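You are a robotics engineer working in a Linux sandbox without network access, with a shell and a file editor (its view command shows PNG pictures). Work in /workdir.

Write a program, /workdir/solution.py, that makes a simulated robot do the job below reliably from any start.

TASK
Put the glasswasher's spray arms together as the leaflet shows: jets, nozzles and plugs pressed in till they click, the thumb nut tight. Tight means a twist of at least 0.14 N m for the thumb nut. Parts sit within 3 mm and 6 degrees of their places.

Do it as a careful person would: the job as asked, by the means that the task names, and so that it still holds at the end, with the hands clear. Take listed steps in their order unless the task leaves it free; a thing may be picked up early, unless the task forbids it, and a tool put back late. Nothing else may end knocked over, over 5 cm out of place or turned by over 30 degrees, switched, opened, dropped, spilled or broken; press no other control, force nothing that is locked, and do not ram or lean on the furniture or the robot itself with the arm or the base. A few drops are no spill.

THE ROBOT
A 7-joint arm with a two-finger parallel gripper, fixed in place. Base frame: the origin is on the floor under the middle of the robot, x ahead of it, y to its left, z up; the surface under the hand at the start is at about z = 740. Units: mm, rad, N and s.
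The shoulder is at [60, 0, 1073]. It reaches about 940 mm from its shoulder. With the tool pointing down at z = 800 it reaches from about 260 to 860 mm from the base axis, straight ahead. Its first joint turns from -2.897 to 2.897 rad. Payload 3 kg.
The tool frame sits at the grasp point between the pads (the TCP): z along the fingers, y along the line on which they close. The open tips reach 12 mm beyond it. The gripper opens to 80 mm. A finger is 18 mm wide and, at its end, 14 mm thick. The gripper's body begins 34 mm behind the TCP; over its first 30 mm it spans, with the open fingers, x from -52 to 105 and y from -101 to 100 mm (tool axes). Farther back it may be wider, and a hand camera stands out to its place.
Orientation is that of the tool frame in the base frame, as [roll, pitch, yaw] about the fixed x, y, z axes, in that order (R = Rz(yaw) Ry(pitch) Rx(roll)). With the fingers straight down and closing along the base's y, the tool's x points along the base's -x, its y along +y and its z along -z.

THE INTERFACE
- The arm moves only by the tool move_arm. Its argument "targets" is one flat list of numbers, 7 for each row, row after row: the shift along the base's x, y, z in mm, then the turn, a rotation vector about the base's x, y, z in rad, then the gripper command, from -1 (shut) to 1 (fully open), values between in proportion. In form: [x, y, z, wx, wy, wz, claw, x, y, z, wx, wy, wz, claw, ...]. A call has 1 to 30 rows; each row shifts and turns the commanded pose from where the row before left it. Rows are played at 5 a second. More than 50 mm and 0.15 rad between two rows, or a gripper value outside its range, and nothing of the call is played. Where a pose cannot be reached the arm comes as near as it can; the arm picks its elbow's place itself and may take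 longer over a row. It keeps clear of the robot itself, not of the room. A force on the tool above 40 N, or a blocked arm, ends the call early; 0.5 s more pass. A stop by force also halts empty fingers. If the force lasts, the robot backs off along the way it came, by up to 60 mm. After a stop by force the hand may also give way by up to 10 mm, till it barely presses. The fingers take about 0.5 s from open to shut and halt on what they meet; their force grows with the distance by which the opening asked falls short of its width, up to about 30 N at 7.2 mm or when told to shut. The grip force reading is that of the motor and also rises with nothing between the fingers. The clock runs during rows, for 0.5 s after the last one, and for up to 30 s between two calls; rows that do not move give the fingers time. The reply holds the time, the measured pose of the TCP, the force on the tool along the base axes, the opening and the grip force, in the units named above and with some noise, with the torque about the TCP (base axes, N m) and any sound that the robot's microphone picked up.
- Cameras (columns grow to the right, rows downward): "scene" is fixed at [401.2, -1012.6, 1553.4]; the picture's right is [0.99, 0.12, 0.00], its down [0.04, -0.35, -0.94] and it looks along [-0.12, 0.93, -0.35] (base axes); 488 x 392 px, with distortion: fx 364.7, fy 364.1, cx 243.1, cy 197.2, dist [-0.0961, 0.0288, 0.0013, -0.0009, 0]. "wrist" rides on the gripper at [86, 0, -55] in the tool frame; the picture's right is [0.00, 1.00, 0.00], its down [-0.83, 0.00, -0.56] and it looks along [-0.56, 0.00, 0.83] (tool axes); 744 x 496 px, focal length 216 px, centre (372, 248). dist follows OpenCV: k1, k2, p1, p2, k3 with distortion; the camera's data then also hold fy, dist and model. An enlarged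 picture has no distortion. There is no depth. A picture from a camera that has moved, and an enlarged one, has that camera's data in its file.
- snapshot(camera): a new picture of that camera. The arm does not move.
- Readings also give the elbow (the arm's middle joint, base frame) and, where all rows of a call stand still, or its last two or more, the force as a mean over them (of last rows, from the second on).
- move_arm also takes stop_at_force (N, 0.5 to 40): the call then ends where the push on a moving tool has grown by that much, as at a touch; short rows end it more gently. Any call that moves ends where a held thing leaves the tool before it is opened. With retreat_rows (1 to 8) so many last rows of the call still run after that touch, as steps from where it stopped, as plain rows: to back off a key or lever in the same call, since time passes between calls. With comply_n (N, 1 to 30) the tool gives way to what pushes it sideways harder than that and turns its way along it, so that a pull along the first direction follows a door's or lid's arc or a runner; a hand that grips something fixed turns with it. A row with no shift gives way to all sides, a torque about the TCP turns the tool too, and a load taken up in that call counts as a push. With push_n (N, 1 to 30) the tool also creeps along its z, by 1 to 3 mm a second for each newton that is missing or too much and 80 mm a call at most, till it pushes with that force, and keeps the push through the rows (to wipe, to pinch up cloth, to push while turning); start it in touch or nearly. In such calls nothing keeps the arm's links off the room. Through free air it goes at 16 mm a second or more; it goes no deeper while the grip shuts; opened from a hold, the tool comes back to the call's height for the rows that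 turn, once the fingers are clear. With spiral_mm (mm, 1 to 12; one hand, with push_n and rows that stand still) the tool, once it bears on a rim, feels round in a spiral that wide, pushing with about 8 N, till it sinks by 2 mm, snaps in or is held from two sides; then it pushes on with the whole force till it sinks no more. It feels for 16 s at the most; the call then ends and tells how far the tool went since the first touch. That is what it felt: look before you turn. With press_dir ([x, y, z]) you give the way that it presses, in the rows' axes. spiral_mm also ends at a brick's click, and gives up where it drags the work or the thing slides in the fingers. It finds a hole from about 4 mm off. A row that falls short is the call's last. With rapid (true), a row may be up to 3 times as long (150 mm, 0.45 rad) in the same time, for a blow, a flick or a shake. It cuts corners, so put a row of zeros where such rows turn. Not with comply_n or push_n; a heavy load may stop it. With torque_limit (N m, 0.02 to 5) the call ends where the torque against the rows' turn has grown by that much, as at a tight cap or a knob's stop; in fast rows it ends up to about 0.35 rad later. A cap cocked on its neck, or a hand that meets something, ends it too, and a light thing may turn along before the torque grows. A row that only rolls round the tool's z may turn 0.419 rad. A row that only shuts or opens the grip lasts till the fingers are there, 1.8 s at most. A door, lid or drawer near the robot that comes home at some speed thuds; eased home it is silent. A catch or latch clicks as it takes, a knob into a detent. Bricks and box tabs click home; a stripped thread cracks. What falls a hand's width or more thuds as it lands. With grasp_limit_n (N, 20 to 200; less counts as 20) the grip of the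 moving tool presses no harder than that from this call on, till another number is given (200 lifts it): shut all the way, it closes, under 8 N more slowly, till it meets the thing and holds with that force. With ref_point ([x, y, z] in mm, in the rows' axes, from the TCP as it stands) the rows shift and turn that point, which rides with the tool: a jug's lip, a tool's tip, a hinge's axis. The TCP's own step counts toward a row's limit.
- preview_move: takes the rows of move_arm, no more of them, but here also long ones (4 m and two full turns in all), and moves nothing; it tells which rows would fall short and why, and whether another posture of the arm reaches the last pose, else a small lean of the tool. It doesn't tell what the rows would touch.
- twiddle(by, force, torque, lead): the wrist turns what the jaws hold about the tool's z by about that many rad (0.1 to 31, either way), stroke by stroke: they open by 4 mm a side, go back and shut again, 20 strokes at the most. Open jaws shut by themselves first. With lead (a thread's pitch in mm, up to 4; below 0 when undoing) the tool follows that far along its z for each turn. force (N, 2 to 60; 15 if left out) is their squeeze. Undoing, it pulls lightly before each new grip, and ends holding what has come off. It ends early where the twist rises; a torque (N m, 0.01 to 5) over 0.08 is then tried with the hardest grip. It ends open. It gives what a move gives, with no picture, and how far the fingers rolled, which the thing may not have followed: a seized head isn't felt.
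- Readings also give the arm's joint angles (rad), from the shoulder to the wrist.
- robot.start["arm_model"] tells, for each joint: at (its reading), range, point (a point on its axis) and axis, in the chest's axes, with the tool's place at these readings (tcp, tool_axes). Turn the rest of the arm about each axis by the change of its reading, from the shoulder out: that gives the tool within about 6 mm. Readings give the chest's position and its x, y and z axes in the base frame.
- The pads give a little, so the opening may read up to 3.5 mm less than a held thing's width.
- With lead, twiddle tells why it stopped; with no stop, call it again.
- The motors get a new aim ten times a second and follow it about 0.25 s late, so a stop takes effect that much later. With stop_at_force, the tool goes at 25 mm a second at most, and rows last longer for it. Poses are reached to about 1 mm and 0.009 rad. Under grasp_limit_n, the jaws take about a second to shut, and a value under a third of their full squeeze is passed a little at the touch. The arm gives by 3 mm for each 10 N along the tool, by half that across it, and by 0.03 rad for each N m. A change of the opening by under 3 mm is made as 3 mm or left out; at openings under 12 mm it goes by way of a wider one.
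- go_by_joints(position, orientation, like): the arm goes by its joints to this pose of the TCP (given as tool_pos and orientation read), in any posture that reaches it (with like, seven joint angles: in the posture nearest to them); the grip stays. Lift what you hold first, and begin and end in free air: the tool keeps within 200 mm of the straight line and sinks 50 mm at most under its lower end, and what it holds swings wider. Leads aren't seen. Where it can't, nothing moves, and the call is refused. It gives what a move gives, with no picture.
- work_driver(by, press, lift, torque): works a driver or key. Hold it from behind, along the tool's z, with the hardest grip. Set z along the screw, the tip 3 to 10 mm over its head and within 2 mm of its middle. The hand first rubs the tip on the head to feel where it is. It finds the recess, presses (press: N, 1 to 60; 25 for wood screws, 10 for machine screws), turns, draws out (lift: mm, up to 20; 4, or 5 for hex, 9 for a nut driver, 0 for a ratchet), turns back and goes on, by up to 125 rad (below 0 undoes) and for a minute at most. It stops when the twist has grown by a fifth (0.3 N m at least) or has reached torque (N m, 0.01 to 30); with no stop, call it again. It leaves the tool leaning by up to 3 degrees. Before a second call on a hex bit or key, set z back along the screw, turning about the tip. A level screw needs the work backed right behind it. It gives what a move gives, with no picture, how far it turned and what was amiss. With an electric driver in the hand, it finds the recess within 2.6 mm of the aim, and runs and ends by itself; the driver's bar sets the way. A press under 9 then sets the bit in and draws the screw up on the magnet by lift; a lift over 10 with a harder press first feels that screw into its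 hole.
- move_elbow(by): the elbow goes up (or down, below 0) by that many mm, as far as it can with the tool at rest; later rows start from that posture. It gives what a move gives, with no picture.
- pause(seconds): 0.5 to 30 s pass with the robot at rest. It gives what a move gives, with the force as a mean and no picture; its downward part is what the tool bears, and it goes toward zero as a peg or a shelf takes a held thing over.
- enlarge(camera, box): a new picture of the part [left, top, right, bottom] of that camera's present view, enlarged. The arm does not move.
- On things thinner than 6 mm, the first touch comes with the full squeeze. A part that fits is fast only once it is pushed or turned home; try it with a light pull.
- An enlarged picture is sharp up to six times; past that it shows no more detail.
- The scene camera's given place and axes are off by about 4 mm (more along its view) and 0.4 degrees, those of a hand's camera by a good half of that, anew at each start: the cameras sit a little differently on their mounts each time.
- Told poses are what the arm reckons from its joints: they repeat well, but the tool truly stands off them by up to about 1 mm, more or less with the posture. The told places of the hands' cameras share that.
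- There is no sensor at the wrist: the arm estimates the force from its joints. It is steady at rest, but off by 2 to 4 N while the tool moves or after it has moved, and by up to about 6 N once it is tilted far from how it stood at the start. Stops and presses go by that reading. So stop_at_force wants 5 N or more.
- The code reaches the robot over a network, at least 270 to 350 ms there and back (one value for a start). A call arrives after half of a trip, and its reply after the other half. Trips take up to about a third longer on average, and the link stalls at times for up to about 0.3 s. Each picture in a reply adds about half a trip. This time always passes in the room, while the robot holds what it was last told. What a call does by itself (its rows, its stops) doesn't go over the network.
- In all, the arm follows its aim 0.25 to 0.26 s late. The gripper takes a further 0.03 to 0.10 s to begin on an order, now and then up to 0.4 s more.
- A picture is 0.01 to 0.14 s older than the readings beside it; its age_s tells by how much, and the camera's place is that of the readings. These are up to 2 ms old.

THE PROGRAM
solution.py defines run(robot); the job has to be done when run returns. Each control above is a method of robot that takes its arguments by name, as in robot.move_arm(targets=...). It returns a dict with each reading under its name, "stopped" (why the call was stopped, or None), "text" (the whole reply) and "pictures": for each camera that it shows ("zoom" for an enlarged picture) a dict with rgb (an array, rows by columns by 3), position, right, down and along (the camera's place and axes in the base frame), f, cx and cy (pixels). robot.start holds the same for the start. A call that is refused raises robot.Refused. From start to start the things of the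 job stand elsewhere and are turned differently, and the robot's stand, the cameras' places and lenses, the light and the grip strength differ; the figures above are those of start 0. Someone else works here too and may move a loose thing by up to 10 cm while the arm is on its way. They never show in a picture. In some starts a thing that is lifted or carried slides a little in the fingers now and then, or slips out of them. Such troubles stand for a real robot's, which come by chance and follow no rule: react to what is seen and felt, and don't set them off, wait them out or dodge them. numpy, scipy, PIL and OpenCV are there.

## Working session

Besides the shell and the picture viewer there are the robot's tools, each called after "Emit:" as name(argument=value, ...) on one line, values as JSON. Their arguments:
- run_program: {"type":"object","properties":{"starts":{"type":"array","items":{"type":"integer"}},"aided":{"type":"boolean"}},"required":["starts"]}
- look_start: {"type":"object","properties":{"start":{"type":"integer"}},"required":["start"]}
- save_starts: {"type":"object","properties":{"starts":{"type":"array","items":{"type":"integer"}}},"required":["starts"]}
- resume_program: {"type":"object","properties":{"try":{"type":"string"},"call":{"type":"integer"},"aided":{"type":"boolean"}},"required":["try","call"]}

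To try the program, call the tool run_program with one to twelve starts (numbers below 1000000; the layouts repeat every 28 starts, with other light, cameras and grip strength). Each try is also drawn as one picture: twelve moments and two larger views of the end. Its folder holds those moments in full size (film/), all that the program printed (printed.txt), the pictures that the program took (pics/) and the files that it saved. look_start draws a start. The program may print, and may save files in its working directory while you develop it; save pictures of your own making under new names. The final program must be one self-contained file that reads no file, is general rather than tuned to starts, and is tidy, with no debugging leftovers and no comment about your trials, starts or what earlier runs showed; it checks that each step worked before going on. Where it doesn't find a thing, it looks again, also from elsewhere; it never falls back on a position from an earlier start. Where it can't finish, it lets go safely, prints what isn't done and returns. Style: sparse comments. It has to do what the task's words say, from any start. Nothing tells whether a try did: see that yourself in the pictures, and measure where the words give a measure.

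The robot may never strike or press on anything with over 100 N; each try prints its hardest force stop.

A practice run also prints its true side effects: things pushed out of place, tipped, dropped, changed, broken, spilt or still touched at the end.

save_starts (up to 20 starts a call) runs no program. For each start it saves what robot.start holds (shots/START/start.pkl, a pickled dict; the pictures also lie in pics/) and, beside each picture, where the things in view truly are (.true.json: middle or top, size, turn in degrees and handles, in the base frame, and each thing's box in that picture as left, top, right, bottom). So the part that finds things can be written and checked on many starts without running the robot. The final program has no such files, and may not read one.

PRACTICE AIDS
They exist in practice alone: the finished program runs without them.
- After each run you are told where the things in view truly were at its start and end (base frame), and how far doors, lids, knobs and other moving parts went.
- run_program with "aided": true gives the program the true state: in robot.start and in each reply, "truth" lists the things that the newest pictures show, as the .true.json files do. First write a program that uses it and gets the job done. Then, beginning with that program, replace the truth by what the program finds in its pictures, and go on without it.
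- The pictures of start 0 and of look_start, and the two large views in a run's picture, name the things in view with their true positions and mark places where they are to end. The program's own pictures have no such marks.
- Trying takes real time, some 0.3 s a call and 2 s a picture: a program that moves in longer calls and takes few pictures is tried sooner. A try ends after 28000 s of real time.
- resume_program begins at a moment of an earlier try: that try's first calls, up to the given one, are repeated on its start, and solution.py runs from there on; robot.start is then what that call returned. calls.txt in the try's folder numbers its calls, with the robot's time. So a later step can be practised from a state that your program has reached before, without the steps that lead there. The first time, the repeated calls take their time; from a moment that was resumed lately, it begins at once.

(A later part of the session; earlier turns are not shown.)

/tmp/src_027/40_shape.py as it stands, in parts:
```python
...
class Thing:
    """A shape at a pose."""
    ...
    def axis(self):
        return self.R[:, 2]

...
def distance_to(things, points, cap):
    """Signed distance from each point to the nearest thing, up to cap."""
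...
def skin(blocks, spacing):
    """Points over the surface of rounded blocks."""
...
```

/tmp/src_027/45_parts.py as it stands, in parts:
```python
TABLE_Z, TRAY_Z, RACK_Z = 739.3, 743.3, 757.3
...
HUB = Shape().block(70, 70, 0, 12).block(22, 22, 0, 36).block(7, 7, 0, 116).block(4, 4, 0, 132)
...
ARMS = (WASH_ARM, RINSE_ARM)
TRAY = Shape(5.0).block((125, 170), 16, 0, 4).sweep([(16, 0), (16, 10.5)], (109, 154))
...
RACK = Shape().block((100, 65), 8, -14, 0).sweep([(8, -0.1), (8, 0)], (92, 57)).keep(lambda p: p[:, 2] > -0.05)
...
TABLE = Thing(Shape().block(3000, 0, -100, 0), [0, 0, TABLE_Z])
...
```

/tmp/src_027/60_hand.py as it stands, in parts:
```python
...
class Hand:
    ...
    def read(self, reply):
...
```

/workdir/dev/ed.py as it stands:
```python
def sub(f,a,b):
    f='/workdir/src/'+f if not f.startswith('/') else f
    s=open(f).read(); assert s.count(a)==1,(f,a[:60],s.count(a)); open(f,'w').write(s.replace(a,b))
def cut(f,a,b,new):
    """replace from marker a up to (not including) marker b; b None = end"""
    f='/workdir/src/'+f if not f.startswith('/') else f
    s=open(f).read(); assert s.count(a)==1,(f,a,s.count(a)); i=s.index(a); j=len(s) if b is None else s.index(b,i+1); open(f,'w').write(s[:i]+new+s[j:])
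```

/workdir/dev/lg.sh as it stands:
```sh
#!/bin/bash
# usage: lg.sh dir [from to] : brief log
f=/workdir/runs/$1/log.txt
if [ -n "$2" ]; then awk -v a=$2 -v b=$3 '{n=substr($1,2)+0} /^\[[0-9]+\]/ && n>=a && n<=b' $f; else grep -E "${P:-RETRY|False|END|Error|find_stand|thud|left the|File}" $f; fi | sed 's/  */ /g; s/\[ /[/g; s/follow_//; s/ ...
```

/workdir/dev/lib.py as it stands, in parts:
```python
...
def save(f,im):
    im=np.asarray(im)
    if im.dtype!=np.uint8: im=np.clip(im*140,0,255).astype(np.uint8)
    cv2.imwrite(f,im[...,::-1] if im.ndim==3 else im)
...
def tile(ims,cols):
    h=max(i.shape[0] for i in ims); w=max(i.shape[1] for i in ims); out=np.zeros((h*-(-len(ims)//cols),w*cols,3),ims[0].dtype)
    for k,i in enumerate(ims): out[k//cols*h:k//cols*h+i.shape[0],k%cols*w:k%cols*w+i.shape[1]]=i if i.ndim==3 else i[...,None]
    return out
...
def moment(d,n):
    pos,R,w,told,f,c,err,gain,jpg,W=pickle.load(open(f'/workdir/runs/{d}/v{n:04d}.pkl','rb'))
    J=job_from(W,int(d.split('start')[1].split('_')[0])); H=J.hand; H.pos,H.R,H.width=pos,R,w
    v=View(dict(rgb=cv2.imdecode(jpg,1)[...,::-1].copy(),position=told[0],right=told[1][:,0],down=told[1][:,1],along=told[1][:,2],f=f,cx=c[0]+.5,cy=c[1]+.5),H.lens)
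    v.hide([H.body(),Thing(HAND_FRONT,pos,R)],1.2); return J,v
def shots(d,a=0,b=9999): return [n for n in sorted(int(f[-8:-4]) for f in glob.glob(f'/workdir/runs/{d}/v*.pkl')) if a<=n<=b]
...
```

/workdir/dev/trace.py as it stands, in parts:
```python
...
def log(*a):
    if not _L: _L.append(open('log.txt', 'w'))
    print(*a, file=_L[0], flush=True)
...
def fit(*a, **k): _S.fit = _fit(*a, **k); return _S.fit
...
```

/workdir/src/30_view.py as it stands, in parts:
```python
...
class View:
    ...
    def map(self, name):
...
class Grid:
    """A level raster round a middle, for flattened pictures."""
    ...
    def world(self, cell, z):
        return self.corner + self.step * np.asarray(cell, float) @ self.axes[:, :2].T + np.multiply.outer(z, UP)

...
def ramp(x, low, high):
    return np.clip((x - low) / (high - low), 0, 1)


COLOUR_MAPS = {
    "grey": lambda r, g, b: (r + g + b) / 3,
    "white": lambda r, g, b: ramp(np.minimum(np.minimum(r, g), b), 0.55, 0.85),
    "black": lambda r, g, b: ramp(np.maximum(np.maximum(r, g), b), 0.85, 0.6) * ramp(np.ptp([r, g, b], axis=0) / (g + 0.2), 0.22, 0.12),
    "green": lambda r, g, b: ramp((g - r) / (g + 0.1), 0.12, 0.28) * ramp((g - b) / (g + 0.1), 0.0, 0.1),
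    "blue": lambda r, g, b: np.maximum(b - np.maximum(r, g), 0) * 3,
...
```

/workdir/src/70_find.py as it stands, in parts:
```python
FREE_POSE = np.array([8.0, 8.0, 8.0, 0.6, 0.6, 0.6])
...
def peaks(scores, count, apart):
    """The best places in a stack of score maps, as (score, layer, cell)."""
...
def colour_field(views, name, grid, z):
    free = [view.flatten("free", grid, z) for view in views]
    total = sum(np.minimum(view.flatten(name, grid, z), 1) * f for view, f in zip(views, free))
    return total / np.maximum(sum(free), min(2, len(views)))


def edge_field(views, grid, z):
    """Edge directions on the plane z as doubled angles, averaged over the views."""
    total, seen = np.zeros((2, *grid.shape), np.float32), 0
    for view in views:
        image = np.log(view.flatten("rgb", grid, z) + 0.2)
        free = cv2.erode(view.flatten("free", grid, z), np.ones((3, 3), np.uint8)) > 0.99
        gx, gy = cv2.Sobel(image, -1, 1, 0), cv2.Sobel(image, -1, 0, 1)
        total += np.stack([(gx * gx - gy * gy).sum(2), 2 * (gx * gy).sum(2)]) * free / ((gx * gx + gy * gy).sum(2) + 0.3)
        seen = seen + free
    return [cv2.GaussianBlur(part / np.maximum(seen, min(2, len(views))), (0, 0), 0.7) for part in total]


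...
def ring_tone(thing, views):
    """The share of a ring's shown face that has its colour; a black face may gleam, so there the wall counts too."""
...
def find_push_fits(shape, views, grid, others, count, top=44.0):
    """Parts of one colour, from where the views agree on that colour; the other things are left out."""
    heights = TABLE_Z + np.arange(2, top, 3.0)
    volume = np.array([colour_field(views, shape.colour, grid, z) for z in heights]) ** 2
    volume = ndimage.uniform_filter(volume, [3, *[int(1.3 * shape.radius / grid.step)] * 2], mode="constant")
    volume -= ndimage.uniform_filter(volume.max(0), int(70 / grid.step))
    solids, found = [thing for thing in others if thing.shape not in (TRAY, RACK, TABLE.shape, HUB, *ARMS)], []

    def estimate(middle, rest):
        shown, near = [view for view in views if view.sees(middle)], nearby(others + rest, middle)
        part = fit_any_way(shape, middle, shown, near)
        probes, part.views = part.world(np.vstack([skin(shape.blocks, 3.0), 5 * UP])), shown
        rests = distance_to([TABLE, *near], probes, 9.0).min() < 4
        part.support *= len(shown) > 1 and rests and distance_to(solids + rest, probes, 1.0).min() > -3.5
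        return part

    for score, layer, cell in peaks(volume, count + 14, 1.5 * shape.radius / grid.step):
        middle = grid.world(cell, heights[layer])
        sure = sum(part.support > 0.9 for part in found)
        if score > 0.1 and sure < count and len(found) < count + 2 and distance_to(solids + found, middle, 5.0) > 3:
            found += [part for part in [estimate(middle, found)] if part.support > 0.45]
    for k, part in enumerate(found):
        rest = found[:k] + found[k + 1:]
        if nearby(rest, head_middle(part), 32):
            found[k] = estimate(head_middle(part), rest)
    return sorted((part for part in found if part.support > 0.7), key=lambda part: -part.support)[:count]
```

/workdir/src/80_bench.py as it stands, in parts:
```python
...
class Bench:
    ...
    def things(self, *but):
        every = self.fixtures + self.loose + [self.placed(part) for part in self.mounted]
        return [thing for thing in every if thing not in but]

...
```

View /workdir/pics/m.png

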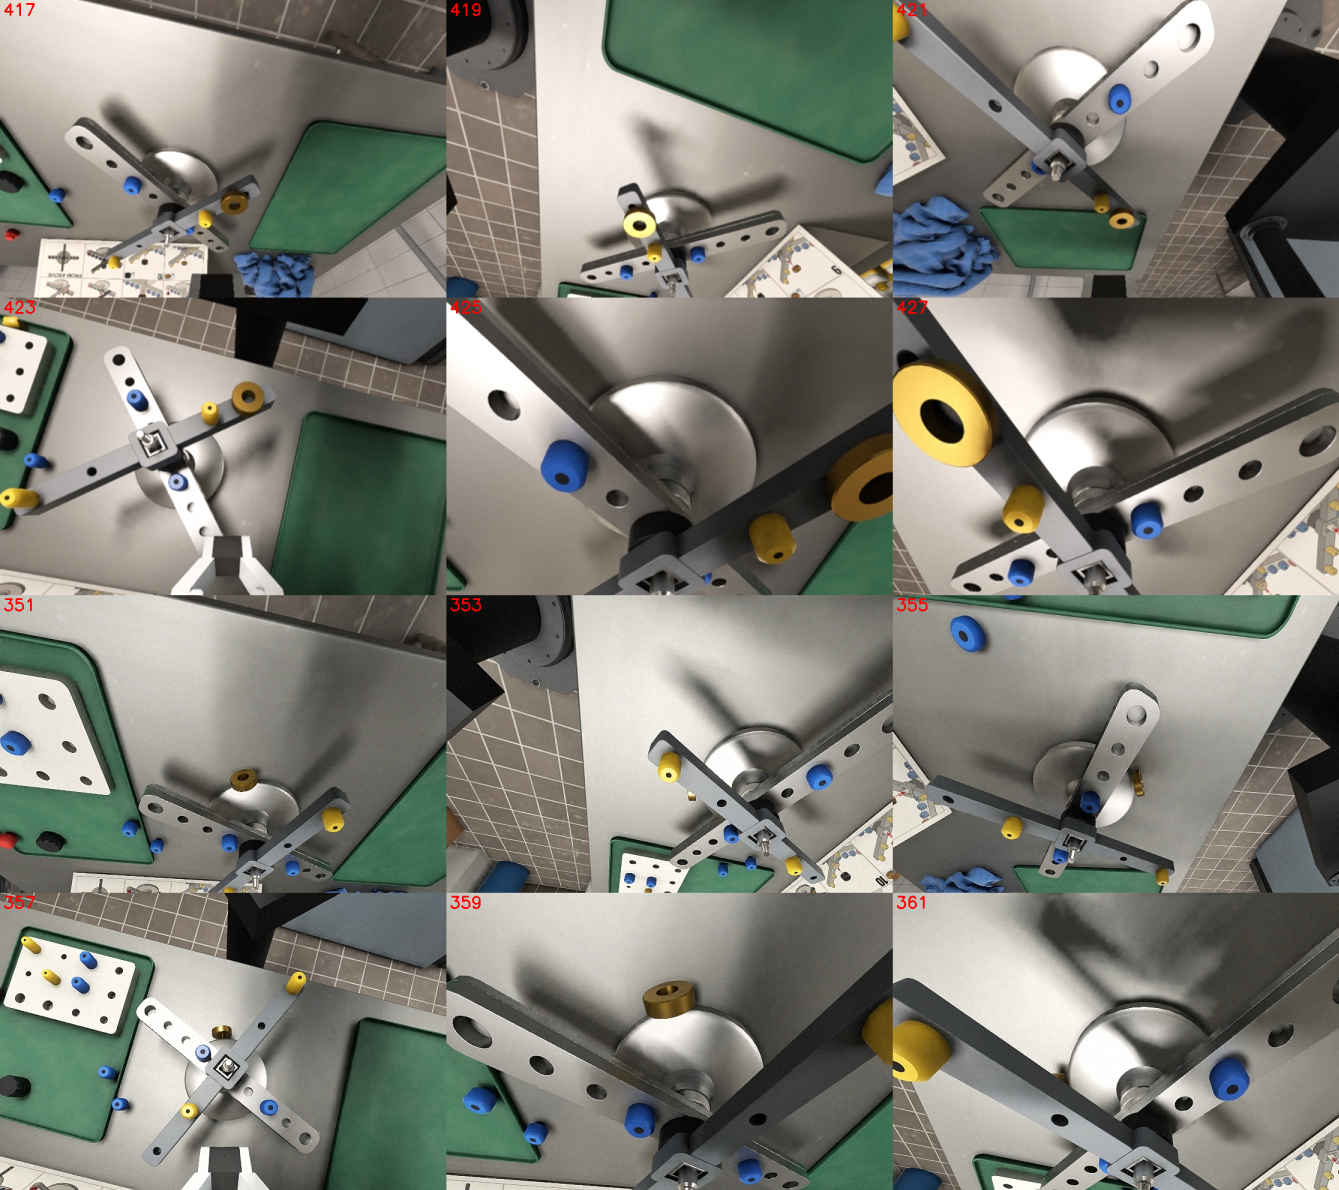

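```bash
cd /workdir; cat src/30_view.py src/50_fit.py; grep -n "def \|^class " src/40_shape.py src/55_shade.py src/20_kin.py; cat /tmp/t1.py
```

```text
class Lens:
    """What is learned about the wrist camera: its colour cast and its mounting error."""

    def __init__(self):
        self.gain = np.ones(3, np.float32)
        self.error = np.zeros(6)


class View:
    """A wrist picture with its calibrated geometry and its colour maps."""

    def __init__(self, picture, lens):
        self.lens, self.raw, self.maps = lens, np.asarray(picture["rgb"]), {}
        told = np.column_stack([picture["right"], picture["down"], picture["along"]])
        self.told = np.array(picture["position"], float), Rotation.from_matrix(told).as_matrix()
        self.f, self.centre = picture["f"], np.array([picture["cx"], picture["cy"]]) - 0.5
        self.size = np.array(self.raw.shape[1::-1])
        self.blocked = np.zeros(self.raw.shape[:2], np.uint8)
        self.mount(lens.error)

    def mount(self, error, shift=0.0):
        self.eye = self.told[0] + self.told[1] @ error[3:] + shift
        self.axes = self.told[1] @ rot(error[:3] / 200)

    def depth(self, points):
        return (points - self.eye) @ self.axes[:, 2]

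    def project(self, points):
        local = (points - self.eye) @ self.axes
        return self.centre + self.f * local[..., :2] / np.maximum(local[..., 2:], 1.0)

    def sees(self, points):
        uv = self.project(points)
        inside = ((uv > 2) & (uv < self.size - 3)).all(-1)
        cell = np.clip(uv, 0, self.size - 1).astype(int)
        return inside & (self.blocked[cell[..., 1], cell[..., 0]] == 0)

    def hide(self, things, margin):
        for thing in things:
            for block in thing.shape.blocks + margin * np.array([0, 0, 0, 1, 1, 1, 0]):
                outline = self.project(thing.world(skin([block], 6.0 if block[6] else 1000.0)))
                cv2.fillConvexPoly(self.blocked, cv2.convexHull(np.clip(outline, -30000, 30000).astype(np.int32)), 1)

    def without_edges(self, things):
        """A copy in which the edges of these things are masked."""
        view = copy.copy(self)
        view.blocked, view.maps = self.blocked.copy(), {}
        for thing in things:
            for pixel in self.project(visible_edges(thing, self)[0]).astype(int).tolist():
                cv2.circle(view.blocked, pixel, 5, 1, -1)
        return view

    def map(self, name):
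        if name not in self.maps:
            if name == "rgb":
                gain = self.lens.gain
                self.maps[name] = cv2.GaussianBlur(np.minimum(self.raw * gain, 255 * gain.min()), (0, 0), 0.8)
            elif name == "free":
                self.maps[name] = (self.blocked == 0).astype(np.float32)
            else:
                self.maps[name] = COLOUR_MAPS[name](*np.moveaxis(self.map("rgb"), -1, 0)).astype(np.float32)
        return self.maps[name]

    def sample(self, name, uv):
        flat = np.reshape(uv, (-1, 2)).T[::-1]
        image = np.atleast_3d(self.map(name))
        values = [ndimage.map_coordinates(image[..., k], flat, order=1, mode="nearest") for k in range(image.shape[2])]
        return np.stack(values, -1).reshape(uv.shape[:-1] + (-1,))

    def flatten(self, name, grid, z):
        """The named map as it lies on the level plane z."""
        plane = np.column_stack([grid.step * grid.axes[:, 0], grid.step * grid.axes[:, 1],
                                 at_height(grid.corner, z) - self.eye])
        inner = np.array([[self.f, 0, self.centre[0]], [0, self.f, self.centre[1]], [0, 0, 1]])
        flat = cv2.warpPerspective(self.map(name), inner @ self.axes.T @ plane, grid.shape[::-1],
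                                   flags=cv2.INTER_LINEAR | cv2.WARP_INVERSE_MAP)
        along = self.axes[:, 2] @ plane
        behind = along[0] * np.arange(grid.shape[1]) + along[1] * np.arange(grid.shape[0])[:, None] + along[2] < 1
        flat[behind] = 0
        return flat


class Grid:
    """A level raster round a middle, for flattened pictures."""

    def __init__(self, middle, half, step, yaw=0.0):
        half = np.broadcast_to(half, 2)
        self.step, self.axes, self.yaw = step, rot_z(yaw), yaw
        self.corner = at_height(middle, 0) - self.axes[:, :2] @ half
        self.shape = tuple(int(2 * h / step) + 1 for h in half[::-1])

    def world(self, cell, z):
        return self.corner + self.step * np.asarray(cell, float) @ self.axes[:, :2].T + np.multiply.outer(z, UP)

    def cell(self, points):
        return (points - self.corner) @ self.axes[:, :2] / self.step


def ramp(x, low, high):
    return np.clip((x - low) / (high - low), 0, 1)


COLOUR_MAPS = {
    "grey": lambda r, g, b: (r + g + b) / 3,
    "white": lambda r, g, b: ramp(np.minimum(np.minimum(r, g), b), 0.55, 0.85),
    "black": lambda r, g, b: ramp(np.maximum(np.maximum(r, g), b), 0.85, 0.6) * ramp(np.ptp([r, g, b], axis=0) / (g + 0.2), 0.22, 0.12),
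    "green": lambda r, g, b: ramp((g - r) / (g + 0.1), 0.12, 0.28) * ramp((g - b) / (g + 0.1), 0.0, 0.1),
    "blue": lambda r, g, b: np.maximum(b - np.maximum(r, g), 0) * 3,
    "red": lambda r, g, b: np.maximum(r - g - np.abs(g - b) - 0.03, 0) * 2,
    "yellow": lambda r, g, b: np.maximum(np.minimum(r, g) - b - 0.2 * np.maximum(r - g, 0) - 0.03, 0) * 2.5,
}


def visible_edges(thing, view, others=()):
    """World points, tangents and outward directions of the thing's edges that the view shows."""
    edges = thing.shape.edges
    rays = thing.local(view.eye) - edges[:, 0]
    facing = (edges[:, 2:] * rays[:, None]).sum(-1) > 0
    edges = edges[(facing[:, 0] != facing[:, 1]) | (thing.shape.creases & facing.any(1))]
    points = thing.world(edges[:, 0])
    inside = view.sees(points)
    edges, points = edges[inside], points[inside]
    if len(points):
        steps = np.array([2.5, 5, 8, 12, 17, 23, 30, 40, 52])
        march = points[:, None] + unit(view.eye - points)[:, None] * steps[:, None]
        clear = distance_to([thing, *others], march, 1.0).min(1) > -0.3
        edges, points = edges[clear], points[clear]
    return points, edges[:, 1] @ thing.R.T, (edges[:, 2] + edges[:, 3]) @ thing.R.T


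def match_edges(thing, view, reach, others=()):
    """For each shown edge: its point, the normal of its sight plane, the picture's offset (mm) and its weight."""
    points, tangents, outward = visible_edges(thing, view, others)
    if len(points) < 4:
        return np.zeros((0, 3)), np.zeros((0, 3)), np.zeros(0), np.zeros(0), np.zeros(0)
    normals = unit(np.cross(points - view.eye, tangents))
    normals *= np.where((normals * outward).sum(1) < 0, -1, 1)[:, None]
    uv, along = view.project(points), unit(view.project(points + 0.1 * tangents) - view.project(points))
    across = along[:, ::-1] * [1, -1]
    scale = ((view.project(points + 0.1 * normals) - uv) * across).sum(1) * 10
    across, scale = across * np.sign(scale)[:, None], np.abs(scale) + 1e-6
    span = np.maximum(reach * scale, 2.0)
    ticks = np.linspace(-1, 1, 2 * int(np.clip(span.mean(), 4, 16)) + 1)
    line = uv[:, None] + (span[:, None] * ticks)[..., None] * across[:, None]
    gap = (np.maximum(1.0, span * (ticks[1] - ticks[0]))[:, None] * across)[:, None]
    inner, outer = view.sample("rgb", line - gap), view.sample("rgb", line + gap)
    contrast = norm(inner - outer) / (0.02 + 0.02 * norm(inner + outer))
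    best = np.argmax(np.sqrt(np.maximum(contrast, 0)) * (1 - 0.4 * ticks ** 2), 1)
    rows, middle = np.arange(len(best)), np.clip(best, 1, len(ticks) - 2)
    a, b, c = (contrast[rows, middle + k] for k in (-1, 0, 1))
    shift = np.clip((c - a) / np.maximum(4 * b - 2 * a - 2 * c, 1e-6), -1, 1)
    offset = (ticks[middle] + shift * (ticks[1] - ticks[0])) * span / scale
    return points, normals, offset, ramp(b, 0.4, 1.2) * (best == middle), 1 / scale


def fit(thing, views, reaches, slack, others=(), axes=np.eye(3), anchor=None):
    """Moves the thing onto its edges in the views; slack is the prior spread in mm and rad along axes."""
    anchor = anchor or Thing(thing.shape, thing.pos, thing.R)
    turn = np.kron(np.eye(2), axes)
    prior = turn @ np.diag(1 / np.square(slack)) @ turn.T
    support = 0.0
    for reach in reaches:
        matches = [match_edges(thing, view, reach, others) for view in views]
        points, normals, offset, weight, pixel = (np.concatenate(m) for m in zip(*matches))
        if len(points) < 12:
            support = 0.0
            break
        jac = np.hstack([normals, np.cross(points - thing.pos, normals)])
        drift = np.r_[thing.pos - anchor.pos, rotvec(thing.R @ anchor.R.T)]
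        noise, step = np.hypot(0.15, 0.4 * pixel), np.zeros(6)
        for width in (reach / 2, reach / 4, reach / 6):
            w = weight / (1 + ((offset - jac @ step) / np.maximum(width, noise)) ** 2) ** 2 / (3 * noise) ** 2
            step = np.linalg.solve(jac.T * w @ jac + prior, jac.T @ (w * offset) - prior @ drift)
        thing.pos, thing.R = thing.pos + step[:3], rot(step[3:]) @ thing.R
        support = np.mean(weight * (np.abs(offset - jac @ step) < 0.35 + 0.8 * pixel))
    thing.support = support
    return thing


def level(shift, lift=0.01, spin=1e-5, lean=1e-5):
    return np.array([shift, shift, lift, lean, lean, spin])


def calibrate(lens, views, rack):
    """Finds the camera's mounting error from the rack as seen from several sides, each with its own arm error."""
    shifts = np.zeros((len(views), 3))
    spread = np.r_[level(20, 0.5, 0.2, 0.003), 1.0, 1.0, 1.0, 3.0, 3.0, 3.0, 1.0, np.full(shifts.size, 0.7)]
    prior, start = np.diag(1 / np.square(spread)), Thing(rack.shape, at_height(rack.pos, RACK_Z), rack.R)
    for reach in (12, 10, 8, 6, 5, 4, 3, 2, 1.5, 1, 1):
        rows = []
        for view, own in zip(views, np.eye(len(views))):
            points, normals, offset, weight, pixel = match_edges(rack, view, reach)
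            camera = [np.cross(points - view.eye, normals) @ view.axes / 200, normals @ view.axes]
            rows.append(np.column_stack([offset, weight, np.hypot(0.2, 0.3 * pixel), normals, np.cross(points - rack.pos, normals),
                                         -np.hstack(camera), pixel, -np.kron(own, normals)]))
        rows = np.vstack(rows)
        (offset, weight, noise), jac = rows[:, :3].T, rows[:, 3:]
        drift = np.r_[rack.pos - start.pos, rotvec(rack.R @ start.R.T), lens.error, 0, shifts.ravel()]
        step = np.zeros(len(drift))
        for width in (reach / 2, reach / 3, reach / 4):
            w = weight / (1 + ((offset - jac @ step) / np.maximum(width, 1.5 * noise)) ** 2) ** 2 / (6 * noise) ** 2
            step = np.linalg.solve(jac.T * w @ jac + prior, jac.T @ (w * offset) - prior @ drift)
        rack.pos, rack.R, lens.error = rack.pos + step[:3], rot(step[3:6]) @ rack.R, lens.error + step[6:12]
        shifts += step[13:].reshape(-1, 3)
        for view, shift in zip(views, shifts):
            view.mount(lens.error, shift)
    rack.support = np.mean(weight * (np.abs(offset - jac @ step) < 2 * noise))


src/40_shape.py:1:class Shape:
src/40_shape.py:4:    def __init__(self, spacing=3.0):
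src/40_shape.py:10:    def block(self, half, radius, low, high, at=(0, 0)):
src/40_shape.py:15:    def _add(self, points, tangents, first, second, crease):
src/40_shape.py:20:    def _loop(self, core, radius, at):
src/40_shape.py:33:    def sweep(self, profile, core=(0, 0), creases=(), at=(0, 0)):
src/40_shape.py:54:    def hole(self, radius, height, core=(0, 0), at=(0, 0), face=UP):
src/40_shape.py:59:    def keep(self, wanted):
src/40_shape.py:65:class Thing:
src/40_shape.py:68:    def __init__(self, shape, pos, R=None):
src/40_shape.py:74:    def axis(self):
src/40_shape.py:78:    def yaw(self):
src/40_shape.py:81:    def world(self, local):
src/40_shape.py:84:    def local(self, points):
src/40_shape.py:87:    def moved(self, pos, R):
src/40_shape.py:90:    def copy(self):
src/40_shape.py:93:    def corners(self, margin=0.0):
src/40_shape.py:98:    def distance(self, points):
src/40_shape.py:110:def merged(parts):
src/40_shape.py:122:def distance_to(things, points, cap):
src/40_shape.py:137:def skin(blocks, spacing):
src/55_shade.py:1:def head_middle(part):
src/55_shade.py:5:def cast(part, origins, rays):
src/55_shade.py:33:class Window:
src/55_shade.py:36:    def __init__(self, shape, middle, views, others, step=1.2):
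src/55_shade.py:61:    def compare(self, part):
src/55_shade.py:83:    def detail(self, patches):
src/55_shade.py:86:    def fit(self, part, rounds, slack, axes=np.eye(3)):
src/20_kin.py:4:class Kinematics:
src/20_kin.py:7:    def __init__(self, start):
src/20_kin.py:19:    def forward(self, q):
src/20_kin.py:31:    def linearise(self, q, p, R):
src/20_kin.py:36:    def solve(self, p, R, seed, steps=25, swivel=None):
src/20_kin.py:53:    def postures(self, p, R):
src/20_kin.py:67:    def own_room(self, q):
src/20_kin.py:73:    def ease(self, q):
exec(open('/workdir/dev/lib.py').read())
def ds(t): return t and f"{t.shape.name.split()[1]} {t.pos.round(0)} ax{t.axis.round(2)} yaw{np.degrees(t.yaw):.0f} s{t.support:.2f}"
import re
for d,a,b in eval(sys.argv[1]):
  for l in open(f'/workdir/runs/{d}/log.txt'):
    m=re.match(r'\[(\d+)\] scan: \[(.*?)\] (\d+)',l)
    if m and a<=int(m[1])<=b:
        n=int(m[1]); ns=shots(d,n-7,n)
        if len(ns)<2: continue
        vs=[moment(d,k) for k in ns]; B=vs[0][0].bench; vs=[v for _,v in vs]
        B.loose=[t for t in B.loose if t.shape is not RINSE_ARM]
        mid=np.array(m[2].split(),float); t0=time.time()
        r=find_level(RINSE_ARM,vs,Grid(mid,int(m[3])+120,2.5),[TRAY_Z-2],np.radians(np.arange(0,180,1.5)),B.things())
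        print(d,n,mid.round(),len(vs),ds(r),f'{time.time()-t0:.0f}s',flush=True)
```

```bash
cd /workdir; cp -r src /tmp/src_028; cat dev/ed.py; cat src/40_shape.py | sed -n 65,151p; for s in 1 5 11 13 16 19 22 24 26; do echo $s; P="DROPPED" dev/lg.sh 028_start$s; done
```

```text
def sub(f,a,b):
    f='/workdir/src/'+f if not f.startswith('/') else f
    s=open(f).read(); assert s.count(a)==1,(f,a[:60],s.count(a)); open(f,'w').write(s.replace(a,b))
def cut(f,a,b,new):
    """replace from marker a up to (not including) marker b; b None = end"""
    f='/workdir/src/'+f if not f.startswith('/') else f
    s=open(f).read(); assert s.count(a)==1,(f,a,s.count(a)); i=s.index(a); j=len(s) if b is None else s.index(b,i+1); open(f,'w').write(s[:i]+new+s[j:])
class Thing:
    """A shape at a pose."""

    def __init__(self, shape, pos, R=None):
        self.shape, self.pos = shape, np.array(pos, float)
        self.R = np.eye(3) if R is None else np.array(R)
        self.support, self.views = 0.0, []

    @property
    def axis(self):
        return self.R[:, 2]

    @property
    def yaw(self):
        return bearing(self.R[:, 0])

    def world(self, local):
        return self.pos + np.asarray(local, float) @ self.R.T

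    def local(self, points):
        return (points - self.pos) @ self.R

    def moved(self, pos, R):
        return Thing(self.shape, pos + R @ self.pos, R @ self.R)

    def copy(self):
        return Thing(self.shape, self.pos, self.R)

    def corners(self, margin=0.0):
        signs = np.array([[x, y, z] for x in (-1, 1) for y in (-1, 1) for z in (-1, 1)])
        blocks = self.shape.blocks[:, None]
        return self.world(blocks[..., :3] + signs * (blocks[..., 3:6] + margin)).reshape(-1, 3)

    def distance(self, points):
        local = self.local(points).astype(np.float32)
        best = np.full(local.shape[:-1], np.inf, np.float32)
        for x, y, z, hx, hy, hz, radius in self.shape.blocks.tolist():
            dx, dy = np.abs(local[..., 0] - x) - (hx - radius), np.abs(local[..., 1] - y) - (hy - radius)
            side = np.hypot(np.maximum(dx, 0), np.maximum(dy, 0)) + np.minimum(np.maximum(dx, dy), 0) - radius
            dz = np.abs(local[..., 2] - z) - hz
            best = np.minimum(best, np.hypot(np.maximum(side, 0), np.maximum(dz, 0))
                              + np.minimum(np.maximum(side, dz), 0))
        return best


def merged(parts):
    """One shape from things that stand square to its axes."""
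    shape = Shape()
    for part in parts:
        blocks, edges = part.shape.blocks.copy(), part.shape.edges @ part.R.T
        blocks[:, :3], blocks[:, 3:6] = part.world(blocks[:, :3]), blocks[:, 3:6] @ np.abs(part.R.T)
        edges[:, 0] += part.pos
        shape.blocks, shape.edges = np.vstack([shape.blocks, blocks]), np.concatenate([shape.edges, edges])
        shape.creases = np.r_[shape.creases, part.shape.creases]
    return shape


def distance_to(things, points, cap):
    """Signed distance from each point to the nearest thing, up to cap."""
    flat = points.reshape(-1, 3)
    best = np.full(len(flat), cap, np.float32)
    low, high = flat.min(0, initial=1e9), flat.max(0, initial=-1e9)
    for thing in things:
        corners = thing.corners()
        start, end = corners.min(0) - cap, corners.max(0) + cap
        if (start < high).all() and (end > low).all():
            near = np.flatnonzero(flat[:, 2] < end[2])
            near = near[((flat[near] > start) & (flat[near] < end)).all(1)]
            best[near] = np.minimum(best[near], thing.distance(flat[near]))
    return best.reshape(points.shape[:-1])


def skin(blocks, spacing):
    """Points over the surface of rounded blocks."""
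    found = []
    for *middle, hx, hy, hz, radius in blocks:
        half = np.array([hx, hy, hz])
        lines = [np.linspace(-h, h, int(np.ceil(2 * h / spacing)) + 1) for h in half]
        points = np.stack(np.meshgrid(*lines), -1).reshape(-1, 3)
        points = points[(np.abs(points) > half - 1e-6).any(1)]
        core = np.clip(points[:, :2], radius - half[:2], half[:2] - radius)
        out = points[:, :2] - core
        points[:, :2] = core + unit(out) * np.minimum(norm(out), radius)[:, None]
        found.append(points + middle)
    return np.vstack(found)


1
[196] DROPPED arm spacer [-85.83 -30.85 191.6 ]
[491] DROPPED thumb nut [-74.5 17.05 188.15]
5
[181] DROPPED rinse arm [-51.97 -30.88 190.21]
[619] DROPPED nozzle [-49.84 -11.6 167.71]
11
[91] DROPPED jet [-83.32 -37. 155.37]
[250] DROPPED nozzle [-45.54 -16.75 167.78]
13
[160] DROPPED rinse arm [20.81 -41.44 187.17]
[270] DROPPED nozzle [66.79 -41.8 168.43]
16
[76] DROPPED jet [17.87 -58.2 154.82]
[271] DROPPED nozzle [21.95 -52.82 169.7 ]
19
[208] DROPPED rinse arm [-4.11 -67.04 189.52]
[427] DROPPED nozzle [-21.69 -59.2 168.22]
22
[67] DROPPED arm [87.84 -3.79 230.71]
[363] DROPPED thrust washer [-49.73 8.24 187.41]
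24
[53] DROPPED arm [-47.15 -43.22 228.6 ]
[349] DROPPED thrust washer [-27.98 -59.07 186.95]
26
[58] DROPPED arm [10.07 -51.68 229.26]
[415] DROPPED thrust washer [-62.22 -57.7 189.37]
```

```bash
cd /workdir; cat > /tmp/e1.py <<'E'
exec(open('/workdir/dev/ed.py').read())
sub('70_find.py','''def edge_field(views, grid, z):''','''def colour_spots(shape, views, grid, top, count):
    """Places up to that height where the views agree on a shape's colour, as (score, point)."""
    heights = TABLE_Z + np.arange(2, top, 3.0)
    volume = np.array([colour_field(views, shape.colour, grid, z) for z in heights]) ** 2
    volume = ndimage.uniform_filter(volume, [3, *[int(1.3 * shape.radius / grid.step)] * 2], mode="constant")
    volume -= ndimage.uniform_filter(volume.max(0), int(70 / grid.step))
    return [(score, grid.world(cell, heights[layer])) for score, layer, cell in peaks(volume, count, 1.5 * shape.radius / grid.step)]


def edge_field(views, grid, z):''')
cut('70_find.py','''    heights = TABLE_Z + np.arange(2, top, 3.0)
    volume = np.array([colour_field(views, shape.colour, grid, z) for z in heights]) ** 2
    volume = ndimage.uniform_filter(volume, [3, *[int(1.3 * shape.radius / grid.step)] * 2], mode="constant")
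    volume -= ndimage.uniform_filter(volume.max(0), int(70 / grid.step))
    solids''',"    def estimate",'''    solids, found = [thing for thing in others if thing.shape not in (TRAY, RACK, TABLE.shape, HUB, *ARMS)], []

''')
sub('70_find.py','''    for score, layer, cell in peaks(volume, count + 14, 1.5 * shape.radius / grid.step):
        middle = grid.world(cell, heights[layer])
''','''    for score, middle in colour_spots(shape, views, grid, top, count + 14):
''')
E
python3 /tmp/e1.py; cat > /tmp/t5.py <<'E'
exec(open('/workdir/dev/lib.py').read())
import re
def ds(t): return t and f"{t.pos.round(0)} ax{t.axis.round(2)} s{t.support:.2f}"
for d,a,b,shape in eval(sys.argv[1]):
  for l in open(f'/workdir/runs/{d}/log.txt'):
    m=re.match(r'\[(\d+)\] scan: \[(.*?)\] (\d+)',l)
    if m and a<=int(m[1])<=b:
        n=int(m[1]); ns=shots(d,n-7,n)
        if len(ns)<2: continue
        vs=[moment(d,k) for k in ns]; B=vs[0][0].bench; vs=[v for _,v in vs]
        B.loose=[t for t in B.loose if t.shape is not shape]; others=B.things()
        mid=np.array(m[2].split(),float); t0=time.time(); grid=Grid(mid,int(m[3])+25,1.5)
        print(d,n,mid.round(),m[3],len(vs))
        sp=[(s,p) for s,p in colour_spots(shape,vs,grid,135,16) if distance_to(others,p,9.)>0][:4]
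        for s,p in sp:
            tr=[fit(Thing(shape,p-R@shape.blocks[0,:3],R),vs,(12,8,5,3,2),FREE_POSE,others) for R in [np.eye(3),*shape.ways]]
            tr.sort(key=lambda t:-t.support); tr=[fit(t,vs,(5,3,2,1.5,1),FREE_POSE,others) for t in tr[:3]]
            t=max(tr,key=lambda t:t.support)
            print('   ',round(s,2),p.round(),ds(t),'tone',round(ring_tone(t,vs),2),'gap',distance_to([TABLE,*others],t.world(skin(shape.blocks,6.)),9.).min().round(1),f'{time.time()-t0:.0f}s',flush=True)
E
OMP_NUM_THREADS=1 python3 /tmp/t5.py "[('028_start22',364,420,WASHER)]" & OMP_NUM_THREADS=1 python3 /tmp/t5.py "[('028_start24',350,375,WASHER),('028_start26',416,440,WASHER),('028_start1',196,215,SPACER),('028_start1',491,510,NUT)]" > /tmp/o2; wait; cat /tmp/o2
```

```text
028_start22 371 [ 48. 613. 926.] 170 4
    0.17 [-73. 722. 768.] [-70. 722. 763.] ax[-0.61  0.13  0.78] s0.52 tone 0.26 gap 4.9 2s
    0.09 [210. 799. 765.] [219. 819. 749.] ax[-0.1   0.52  0.85] s0.47 tone 0.0 gap 1.3 2s
    0.08 [-19. 430. 789.] [-22. 435. 792.] ax[0.91 0.06 0.4 ] s0.49 tone 0.32 gap 9.0 3s
    0.08 [234. 671. 810.] [238. 672. 816.] ax[-0.49  0.64 -0.59] s0.45 tone 0.0 gap 9.0 4s
028_start22 379 [ 98. 605. 739.] 95 4
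    0.09 [ 83. 704. 792.] [ 73. 702. 779.] ax[0.45 0.26 0.85] s0.27 tone 0.2 gap 9.0 1s
    0.08 [171. 653. 819.] [167. 657. 810.] ax[ 0.23 -0.27  0.94] s0.24 tone 0.21 gap 1.1 2s
    0.06 [125. 666. 834.] [131. 664. 828.] ax[ 0.68 -0.72  0.15] s0.31 tone 0.13 gap -0.9 3s
    0.05 [102. 687. 807.] [ 98. 682. 802.] ax[0.67 0.03 0.75] s0.26 tone 0.34 gap 9.0 4s
028_start22 387 [391. 546. 739.] 200 4
    0.14 [176. 650. 870.] [174. 652. 866.] ax[-0.08 -0.28  0.96] s0.65 tone 0.28 gap 6.7 1s
    0.02 [392. 515. 828.] [395. 522. 825.] ax[-0.06 -0.73  0.68] s0.32 tone 0.14 gap 9.0 2s
    0.02 [404. 443. 837.] [406. 442. 833.] ax[-0.42  0.19  0.89] s0.41 tone 0.0 gap 9.0 3s
    0.01 [359. 543. 870.] [365. 548. 863.] ax[-0.07 -0.87  0.5 ] s0.33 tone 0.11 gap 9.0 4s
028_start22 395 [390. 726. 739.] 200 4
    0.14 [188. 648. 870.] [187. 647. 873.] ax[-0.74 -0.61  0.28] s0.54 tone 0.16 gap 9.0 1s
    0.12 [521. 893. 870.] [520. 889. 863.] ax[0.03 0.08 1.  ] s0.65 tone 0.36 gap 9.0 2s
    0.06 [399. 521. 870.] [398. 526. 870.] ax[ 0.05 -0.52  0.86] s0.48 tone 0.03 gap 9.0 3s
    0.06 [519. 918. 858.] [517. 922. 854.] ax[ 0.52 -0.39  0.75] s0.54 tone 0.22 gap 9.0 3s
028_start22 403 [ 98. 605. 739.] 230 4
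    0.15 [-73. 722. 768.] [-75. 720. 763.] ax[0.77 0.53 0.36] s0.51 tone 0.34 gap 7.5 2s
    0.08 [-60. 401. 744.] [-57. 400. 747.] ax[-0.82 -0.55  0.15] s0.50 tone 0.39 gap -8.7 2s
    0.08 [183. 812. 744.] [180. 827. 739.] ax[0.02 0.75 0.67] s0.57 tone 0.78 gap -13.1 3s
    0.07 [-147.  491.  750.] [-144.  489.  744.] ax[-0.01  0.93  0.36] s0.51 tone 0.37 gap -10.9 4s
028_start22 411 [-212.  571.  739.] 200 4
    0.21 [-73. 724. 765.] [-71. 727. 755.] ax[-0.78 -0.62 -0.03] s0.87 tone 0.23 gap -1.6 1s
    0.05 [-62. 785. 870.] [-70. 784. 876.] ax[0.62 0.75 0.23] s0.77 tone 0.29 gap 9.0 1s
    0.04 [-11. 541. 870.] [ -4. 540. 866.] ax[-1.   -0.04 -0.06] s0.42 tone 0.15 gap 3.7 2s
    0.04 [-64. 748. 747.] [-70. 748. 746.] ax[-0.29 -0.93 -0.21] s0.39 tone 0.27 gap -12.4 3s
028_start22 419 [-213.  751.  739.] 200 4
    0.2 [-75. 724. 768.] [-73. 726. 756.] ax[-0.8  -0.61  0.01] s0.76 tone 0.22 gap -1.4 1s
    0.13 [-12. 547. 870.] [-22. 560. 870.] ax[0.43 0.18 0.89] s0.64 tone 0.48 gap 9.0 2s
    0.11 [-59. 857. 870.] [-54. 854. 865.] ax[0.   0.44 0.9 ] s0.55 tone 0.01 gap 9.0 2s
    0.09 [-33. 859. 870.] [-28. 862. 869.] ax[-0.41  0.81 -0.42] s0.65 tone 0.23 gap 9.0 2s
028_start24 357 [350. 403. 926.] 170 4
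    0.11 [344. 389. 768.] [347. 396. 763.] ax[-0.59 -0.81  0.  ] s0.45 tone 0.34 gap 1.6 2s
    0.09 [524. 220. 810.] [518. 210. 811.] ax[0.95 0.28 0.12] s0.34 tone 0.01 gap 9.0 2s
    0.08 [416. 575. 780.] [411. 572. 781.] ax[ 0.73  0.6  -0.31] s0.30 tone 0.34 gap 9.0 3s
    0.08 [513. 245. 831.] [512. 254. 841.] ax[-0.93 -0.37 -0.01] s0.25 tone 0.0 gap 9.0 4s
028_start24 365 [378. 462. 739.] 95 4
    0.12 [268. 352. 798.] [266. 348. 784.] ax[-0.42 -0.13  0.9 ] s0.35 tone 0.5 gap 9.0 1s
    0.08 [415. 552. 810.] [415. 551. 804.] ax[-0.25  0.2   0.95] s0.22 tone 0.23 gap 9.0 2s
    0.06 [267. 378. 819.] [265. 374. 821.] ax[ 0.01  1.   -0.01] s0.41 tone 0.33 gap 9.0 3s
    0.05 [342. 390. 765.] [344. 394. 762.] ax[-0.41 -0.91 -0.03] s0.46 tone 0.17 gap 5.1 4s
028_start24 374 [519. 181. 739.] 200 4
    0.18 [347. 389. 768.] [342. 386. 756.] ax[0.45 0.89 0.06] s0.81 tone 0.38 gap -0.2 1s
    0.1 [302. 367. 870.] [298. 375. 870.] ax[-0.51 -0.49  0.71] s0.54 tone 0.25 gap 9.0 2s
    0.03 [494. 101. 831.] [498. 102. 834.] ax[-0.7  -0.71 -0.05] s0.53 tone 0.11 gap 9.0 2s
    0.02 [468. 100. 858.] [473.  99. 863.] ax[-0.73  0.67  0.13] s0.42 tone 0.07 gap 9.0 3s
028_start26 423 [-31. 523. 927.] 170 4
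    0.55 [127. 664. 864.] [131. 668. 857.] ax[-0.18  0.04  0.98] s0.63 tone 0.5 gap -4.4 1s
    0.23 [-43. 508. 846.] [-48. 508. 837.] ax[-0.03 -0.08  1.  ] s0.85 tone 0.73 gap -6.9 2s
    0.12 [142. 709. 846.] [144. 704. 846.] ax[-0.06  0.39  0.92] s0.56 tone 0.01 gap 9.0 2s
    0.08 [155. 671. 840.] [158. 679. 835.] ax[-0.24 -0.88  0.4 ] s0.59 tone 0.43 gap -0.6 3s
028_start26 431 [ 31. 581. 738.] 95 4
    0.17 [-42. 509. 846.] [-48. 507. 838.] ax[0.   0.03 1.  ] s0.81 tone 0.77 gap -4.8 1s
    0.08 [-36. 483. 789.] [-41. 481. 787.] ax[0.62 0.71 0.34] s0.18 tone 0.35 gap 9.0 2s
    0.05 [ 28. 471. 744.] [ 35. 480. 733.] ax[-0.44 -0.67  0.6 ] s0.17 tone 0.21 gap -19.7 3s
    0.04 [-66. 519. 870.] [-60. 513. 857.] ax[0.24 0.01 0.97] s0.32 tone 0.42 gap 9.0 3s
028_start26 439 [391. 496. 739.] 200 4
    0.02 [417. 409. 840.] [416. 405. 839.] ax[-0.01  0.99  0.14] s0.46 tone 0.01 gap 9.0 1s
    0.02 [324. 380. 870.] [323. 377. 869.] ax[-0.7  0.7  0.1] s0.37 tone 0.01 gap 9.0 2s
    0.02 [316. 476. 840.] [316. 470. 843.] ax[-0.01  0.9  -0.44] s0.30 tone 0.0 gap 9.0 3s
    0.01 [297. 493. 870.] [302. 493. 869.] ax[-0.6  -0.16  0.79] s0.29 tone 0.0 gap 9.0 4s
028_start1 204 [213. 452. 931.] 170 4
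    0.3 [104. 284. 840.] [103. 296. 837.] ax[ 0.04 -0.95  0.3 ] s0.25 tone 0.84 gap 9.0 1s
    0.29 [158. 494. 744.] [159. 506. 747.] ax[-0.01 -1.    0.  ] s0.53 tone 0.76 gap -14.2 2s
    0.26 [200. 380. 747.] [199. 375. 745.] ax[0.68 0.7  0.2 ] s0.43 tone 0.75 gap -15.5 3s
    0.26 [389. 501. 744.] [392. 514. 744.] ax[ 0.02 -0.99  0.16] s0.58 tone 0.63 gap -16.6 4s
028_start1 499 [225. 500. 928.] 170 4
    0.48 [411. 504. 744.] [411. 515. 743.] ax[-0.01 -0.96  0.28] s0.55 tone 0.6 gap -13.1 2s
    0.33 [ 40. 521. 822.] [ 20. 515. 809.] ax[0.8 0.6 0. ] s0.51 tone 0.53 gap 9.0 3s
    0.33 [ 54. 380. 744.] [ 57. 387. 725.] ax[-0.5  -0.47  0.73] s0.67 tone 0.69 gap -26.5 4s
    0.33 [282. 366. 846.] [279. 364. 855.] ax[ 0.55  0.55 -0.63] s0.41 tone 0.41 gap -7.7 5s
028_start1 507 [299. 483. 739.] 95 4
    0.46 [206. 499. 744.] [207. 488. 747.] ax[ 0.11  0.97 -0.22] s0.37 tone 0.99 gap -13.3 1s
    0.34 [305. 373. 822.] [305. 369. 839.] ax[ 0.63 -0.07 -0.77] s0.42 tone 0.73 gap -8.3 2s
    0.23 [374. 525. 840.] [367. 522. 854.] ax[ 0.45 -0.46 -0.77] s0.53 tone 0.91 gap 9.0 3s
    0.22 [263. 430. 864.] [262. 420. 866.] ax[ 0.01  1.   -0.  ] s0.41 tone 0.42 gap 9.0 4s
```

```bash
cd /workdir; cat > /tmp/a2.py <<'E'
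exec(open('/workdir/dev/lib.py').read())
COLOUR_MAPS['brass']=lambda r,g,b: ramp((np.minimum(r,g)-b-0.3*np.abs(r-g))/(g+0.1),0.1,0.35)
ims=[]
for d,n in (('028_start22',365),('028_start22',371),('028_start24',351),('028_start24',355),('028_start26',423),('028_start24',359)):
    J,v=moment(d,n); ims+=[v.raw,np.repeat((v.map('brass')*255).astype(np.uint8)[...,None],3,2)]
save('/workdir/pics/m.png',cv2.resize(tile(ims,4),None,fx=.5,fy=.5,interpolation=cv2.INTER_AREA))
E
OMP_NUM_THREADS=1 python3 /tmp/a2.py; grep -n "colour" src/*.py | grep -v "^src/45\|\"\"\""
```

```text
src/40_shape.py:5:        self.spacing, self.colour, self.profile, self.close, self.ways = spacing, None, None, self, []
src/55_shade.py:41:        alike = [thing for thing in others if thing.shape.colour == shape.colour]
src/55_shade.py:52:                seen = cv2.GaussianBlur(view.sample(shape.colour, view.project(spots))[..., 0], (0, 0), 0.7)
src/55_shade.py:63:        solid, depth, normals, coloured = cast(part, self.spots, self.rays)
src/55_shade.py:66:        layers = np.concatenate([coloured[..., None] * shading, np.stack([solid, depth], -1)], -1).astype(np.float32)
src/55_shade.py:102:        _, depth, _, coloured = cast(part, self.spots, self.rays)
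src/55_shade.py:103:        outline = coloured & self.open & (depth < self.cover)
src/70_find.py:29:def colour_field(views, name, grid, z):
src/70_find.py:35:def colour_spots(shape, views, grid, top, count):
src/70_find.py:38:    volume = np.array([colour_field(views, shape.colour, grid, z) for z in heights]) ** 2
src/70_find.py:73:    green = colour_field([view], "green", grid, TRAY_Z + 4)
src/70_find.py:93:        for points, normals in zones[:3 if shape.colour == "black" else 2]:
src/70_find.py:96:            tones += [view.sample(shape.colour, view.project(points)).clip(0, 1).mean()] if len(points) else []
src/70_find.py:147:    if shape.colour:
src/70_find.py:149:        tones = [correlate(colour_field(views, shape.colour, grid, z + shape.high), grid, face, 1 / 24, 0.0) for z in heights]
src/70_find.py:158:            tone = ramp(ring_tone(thing, views), 0.1, 0.7) if shape.colour else 1.0
src/70_find.py:175:    elif shape.colour and best.axis[2] < 0:
src/70_find.py:205:    blue = (colour_field(views, "blue", grid, TABLE_Z + 25) > 0.3).astype(np.uint8)
src/70_find.py:286:    for score, middle in colour_spots(shape, views, grid, top, count + 14):
```

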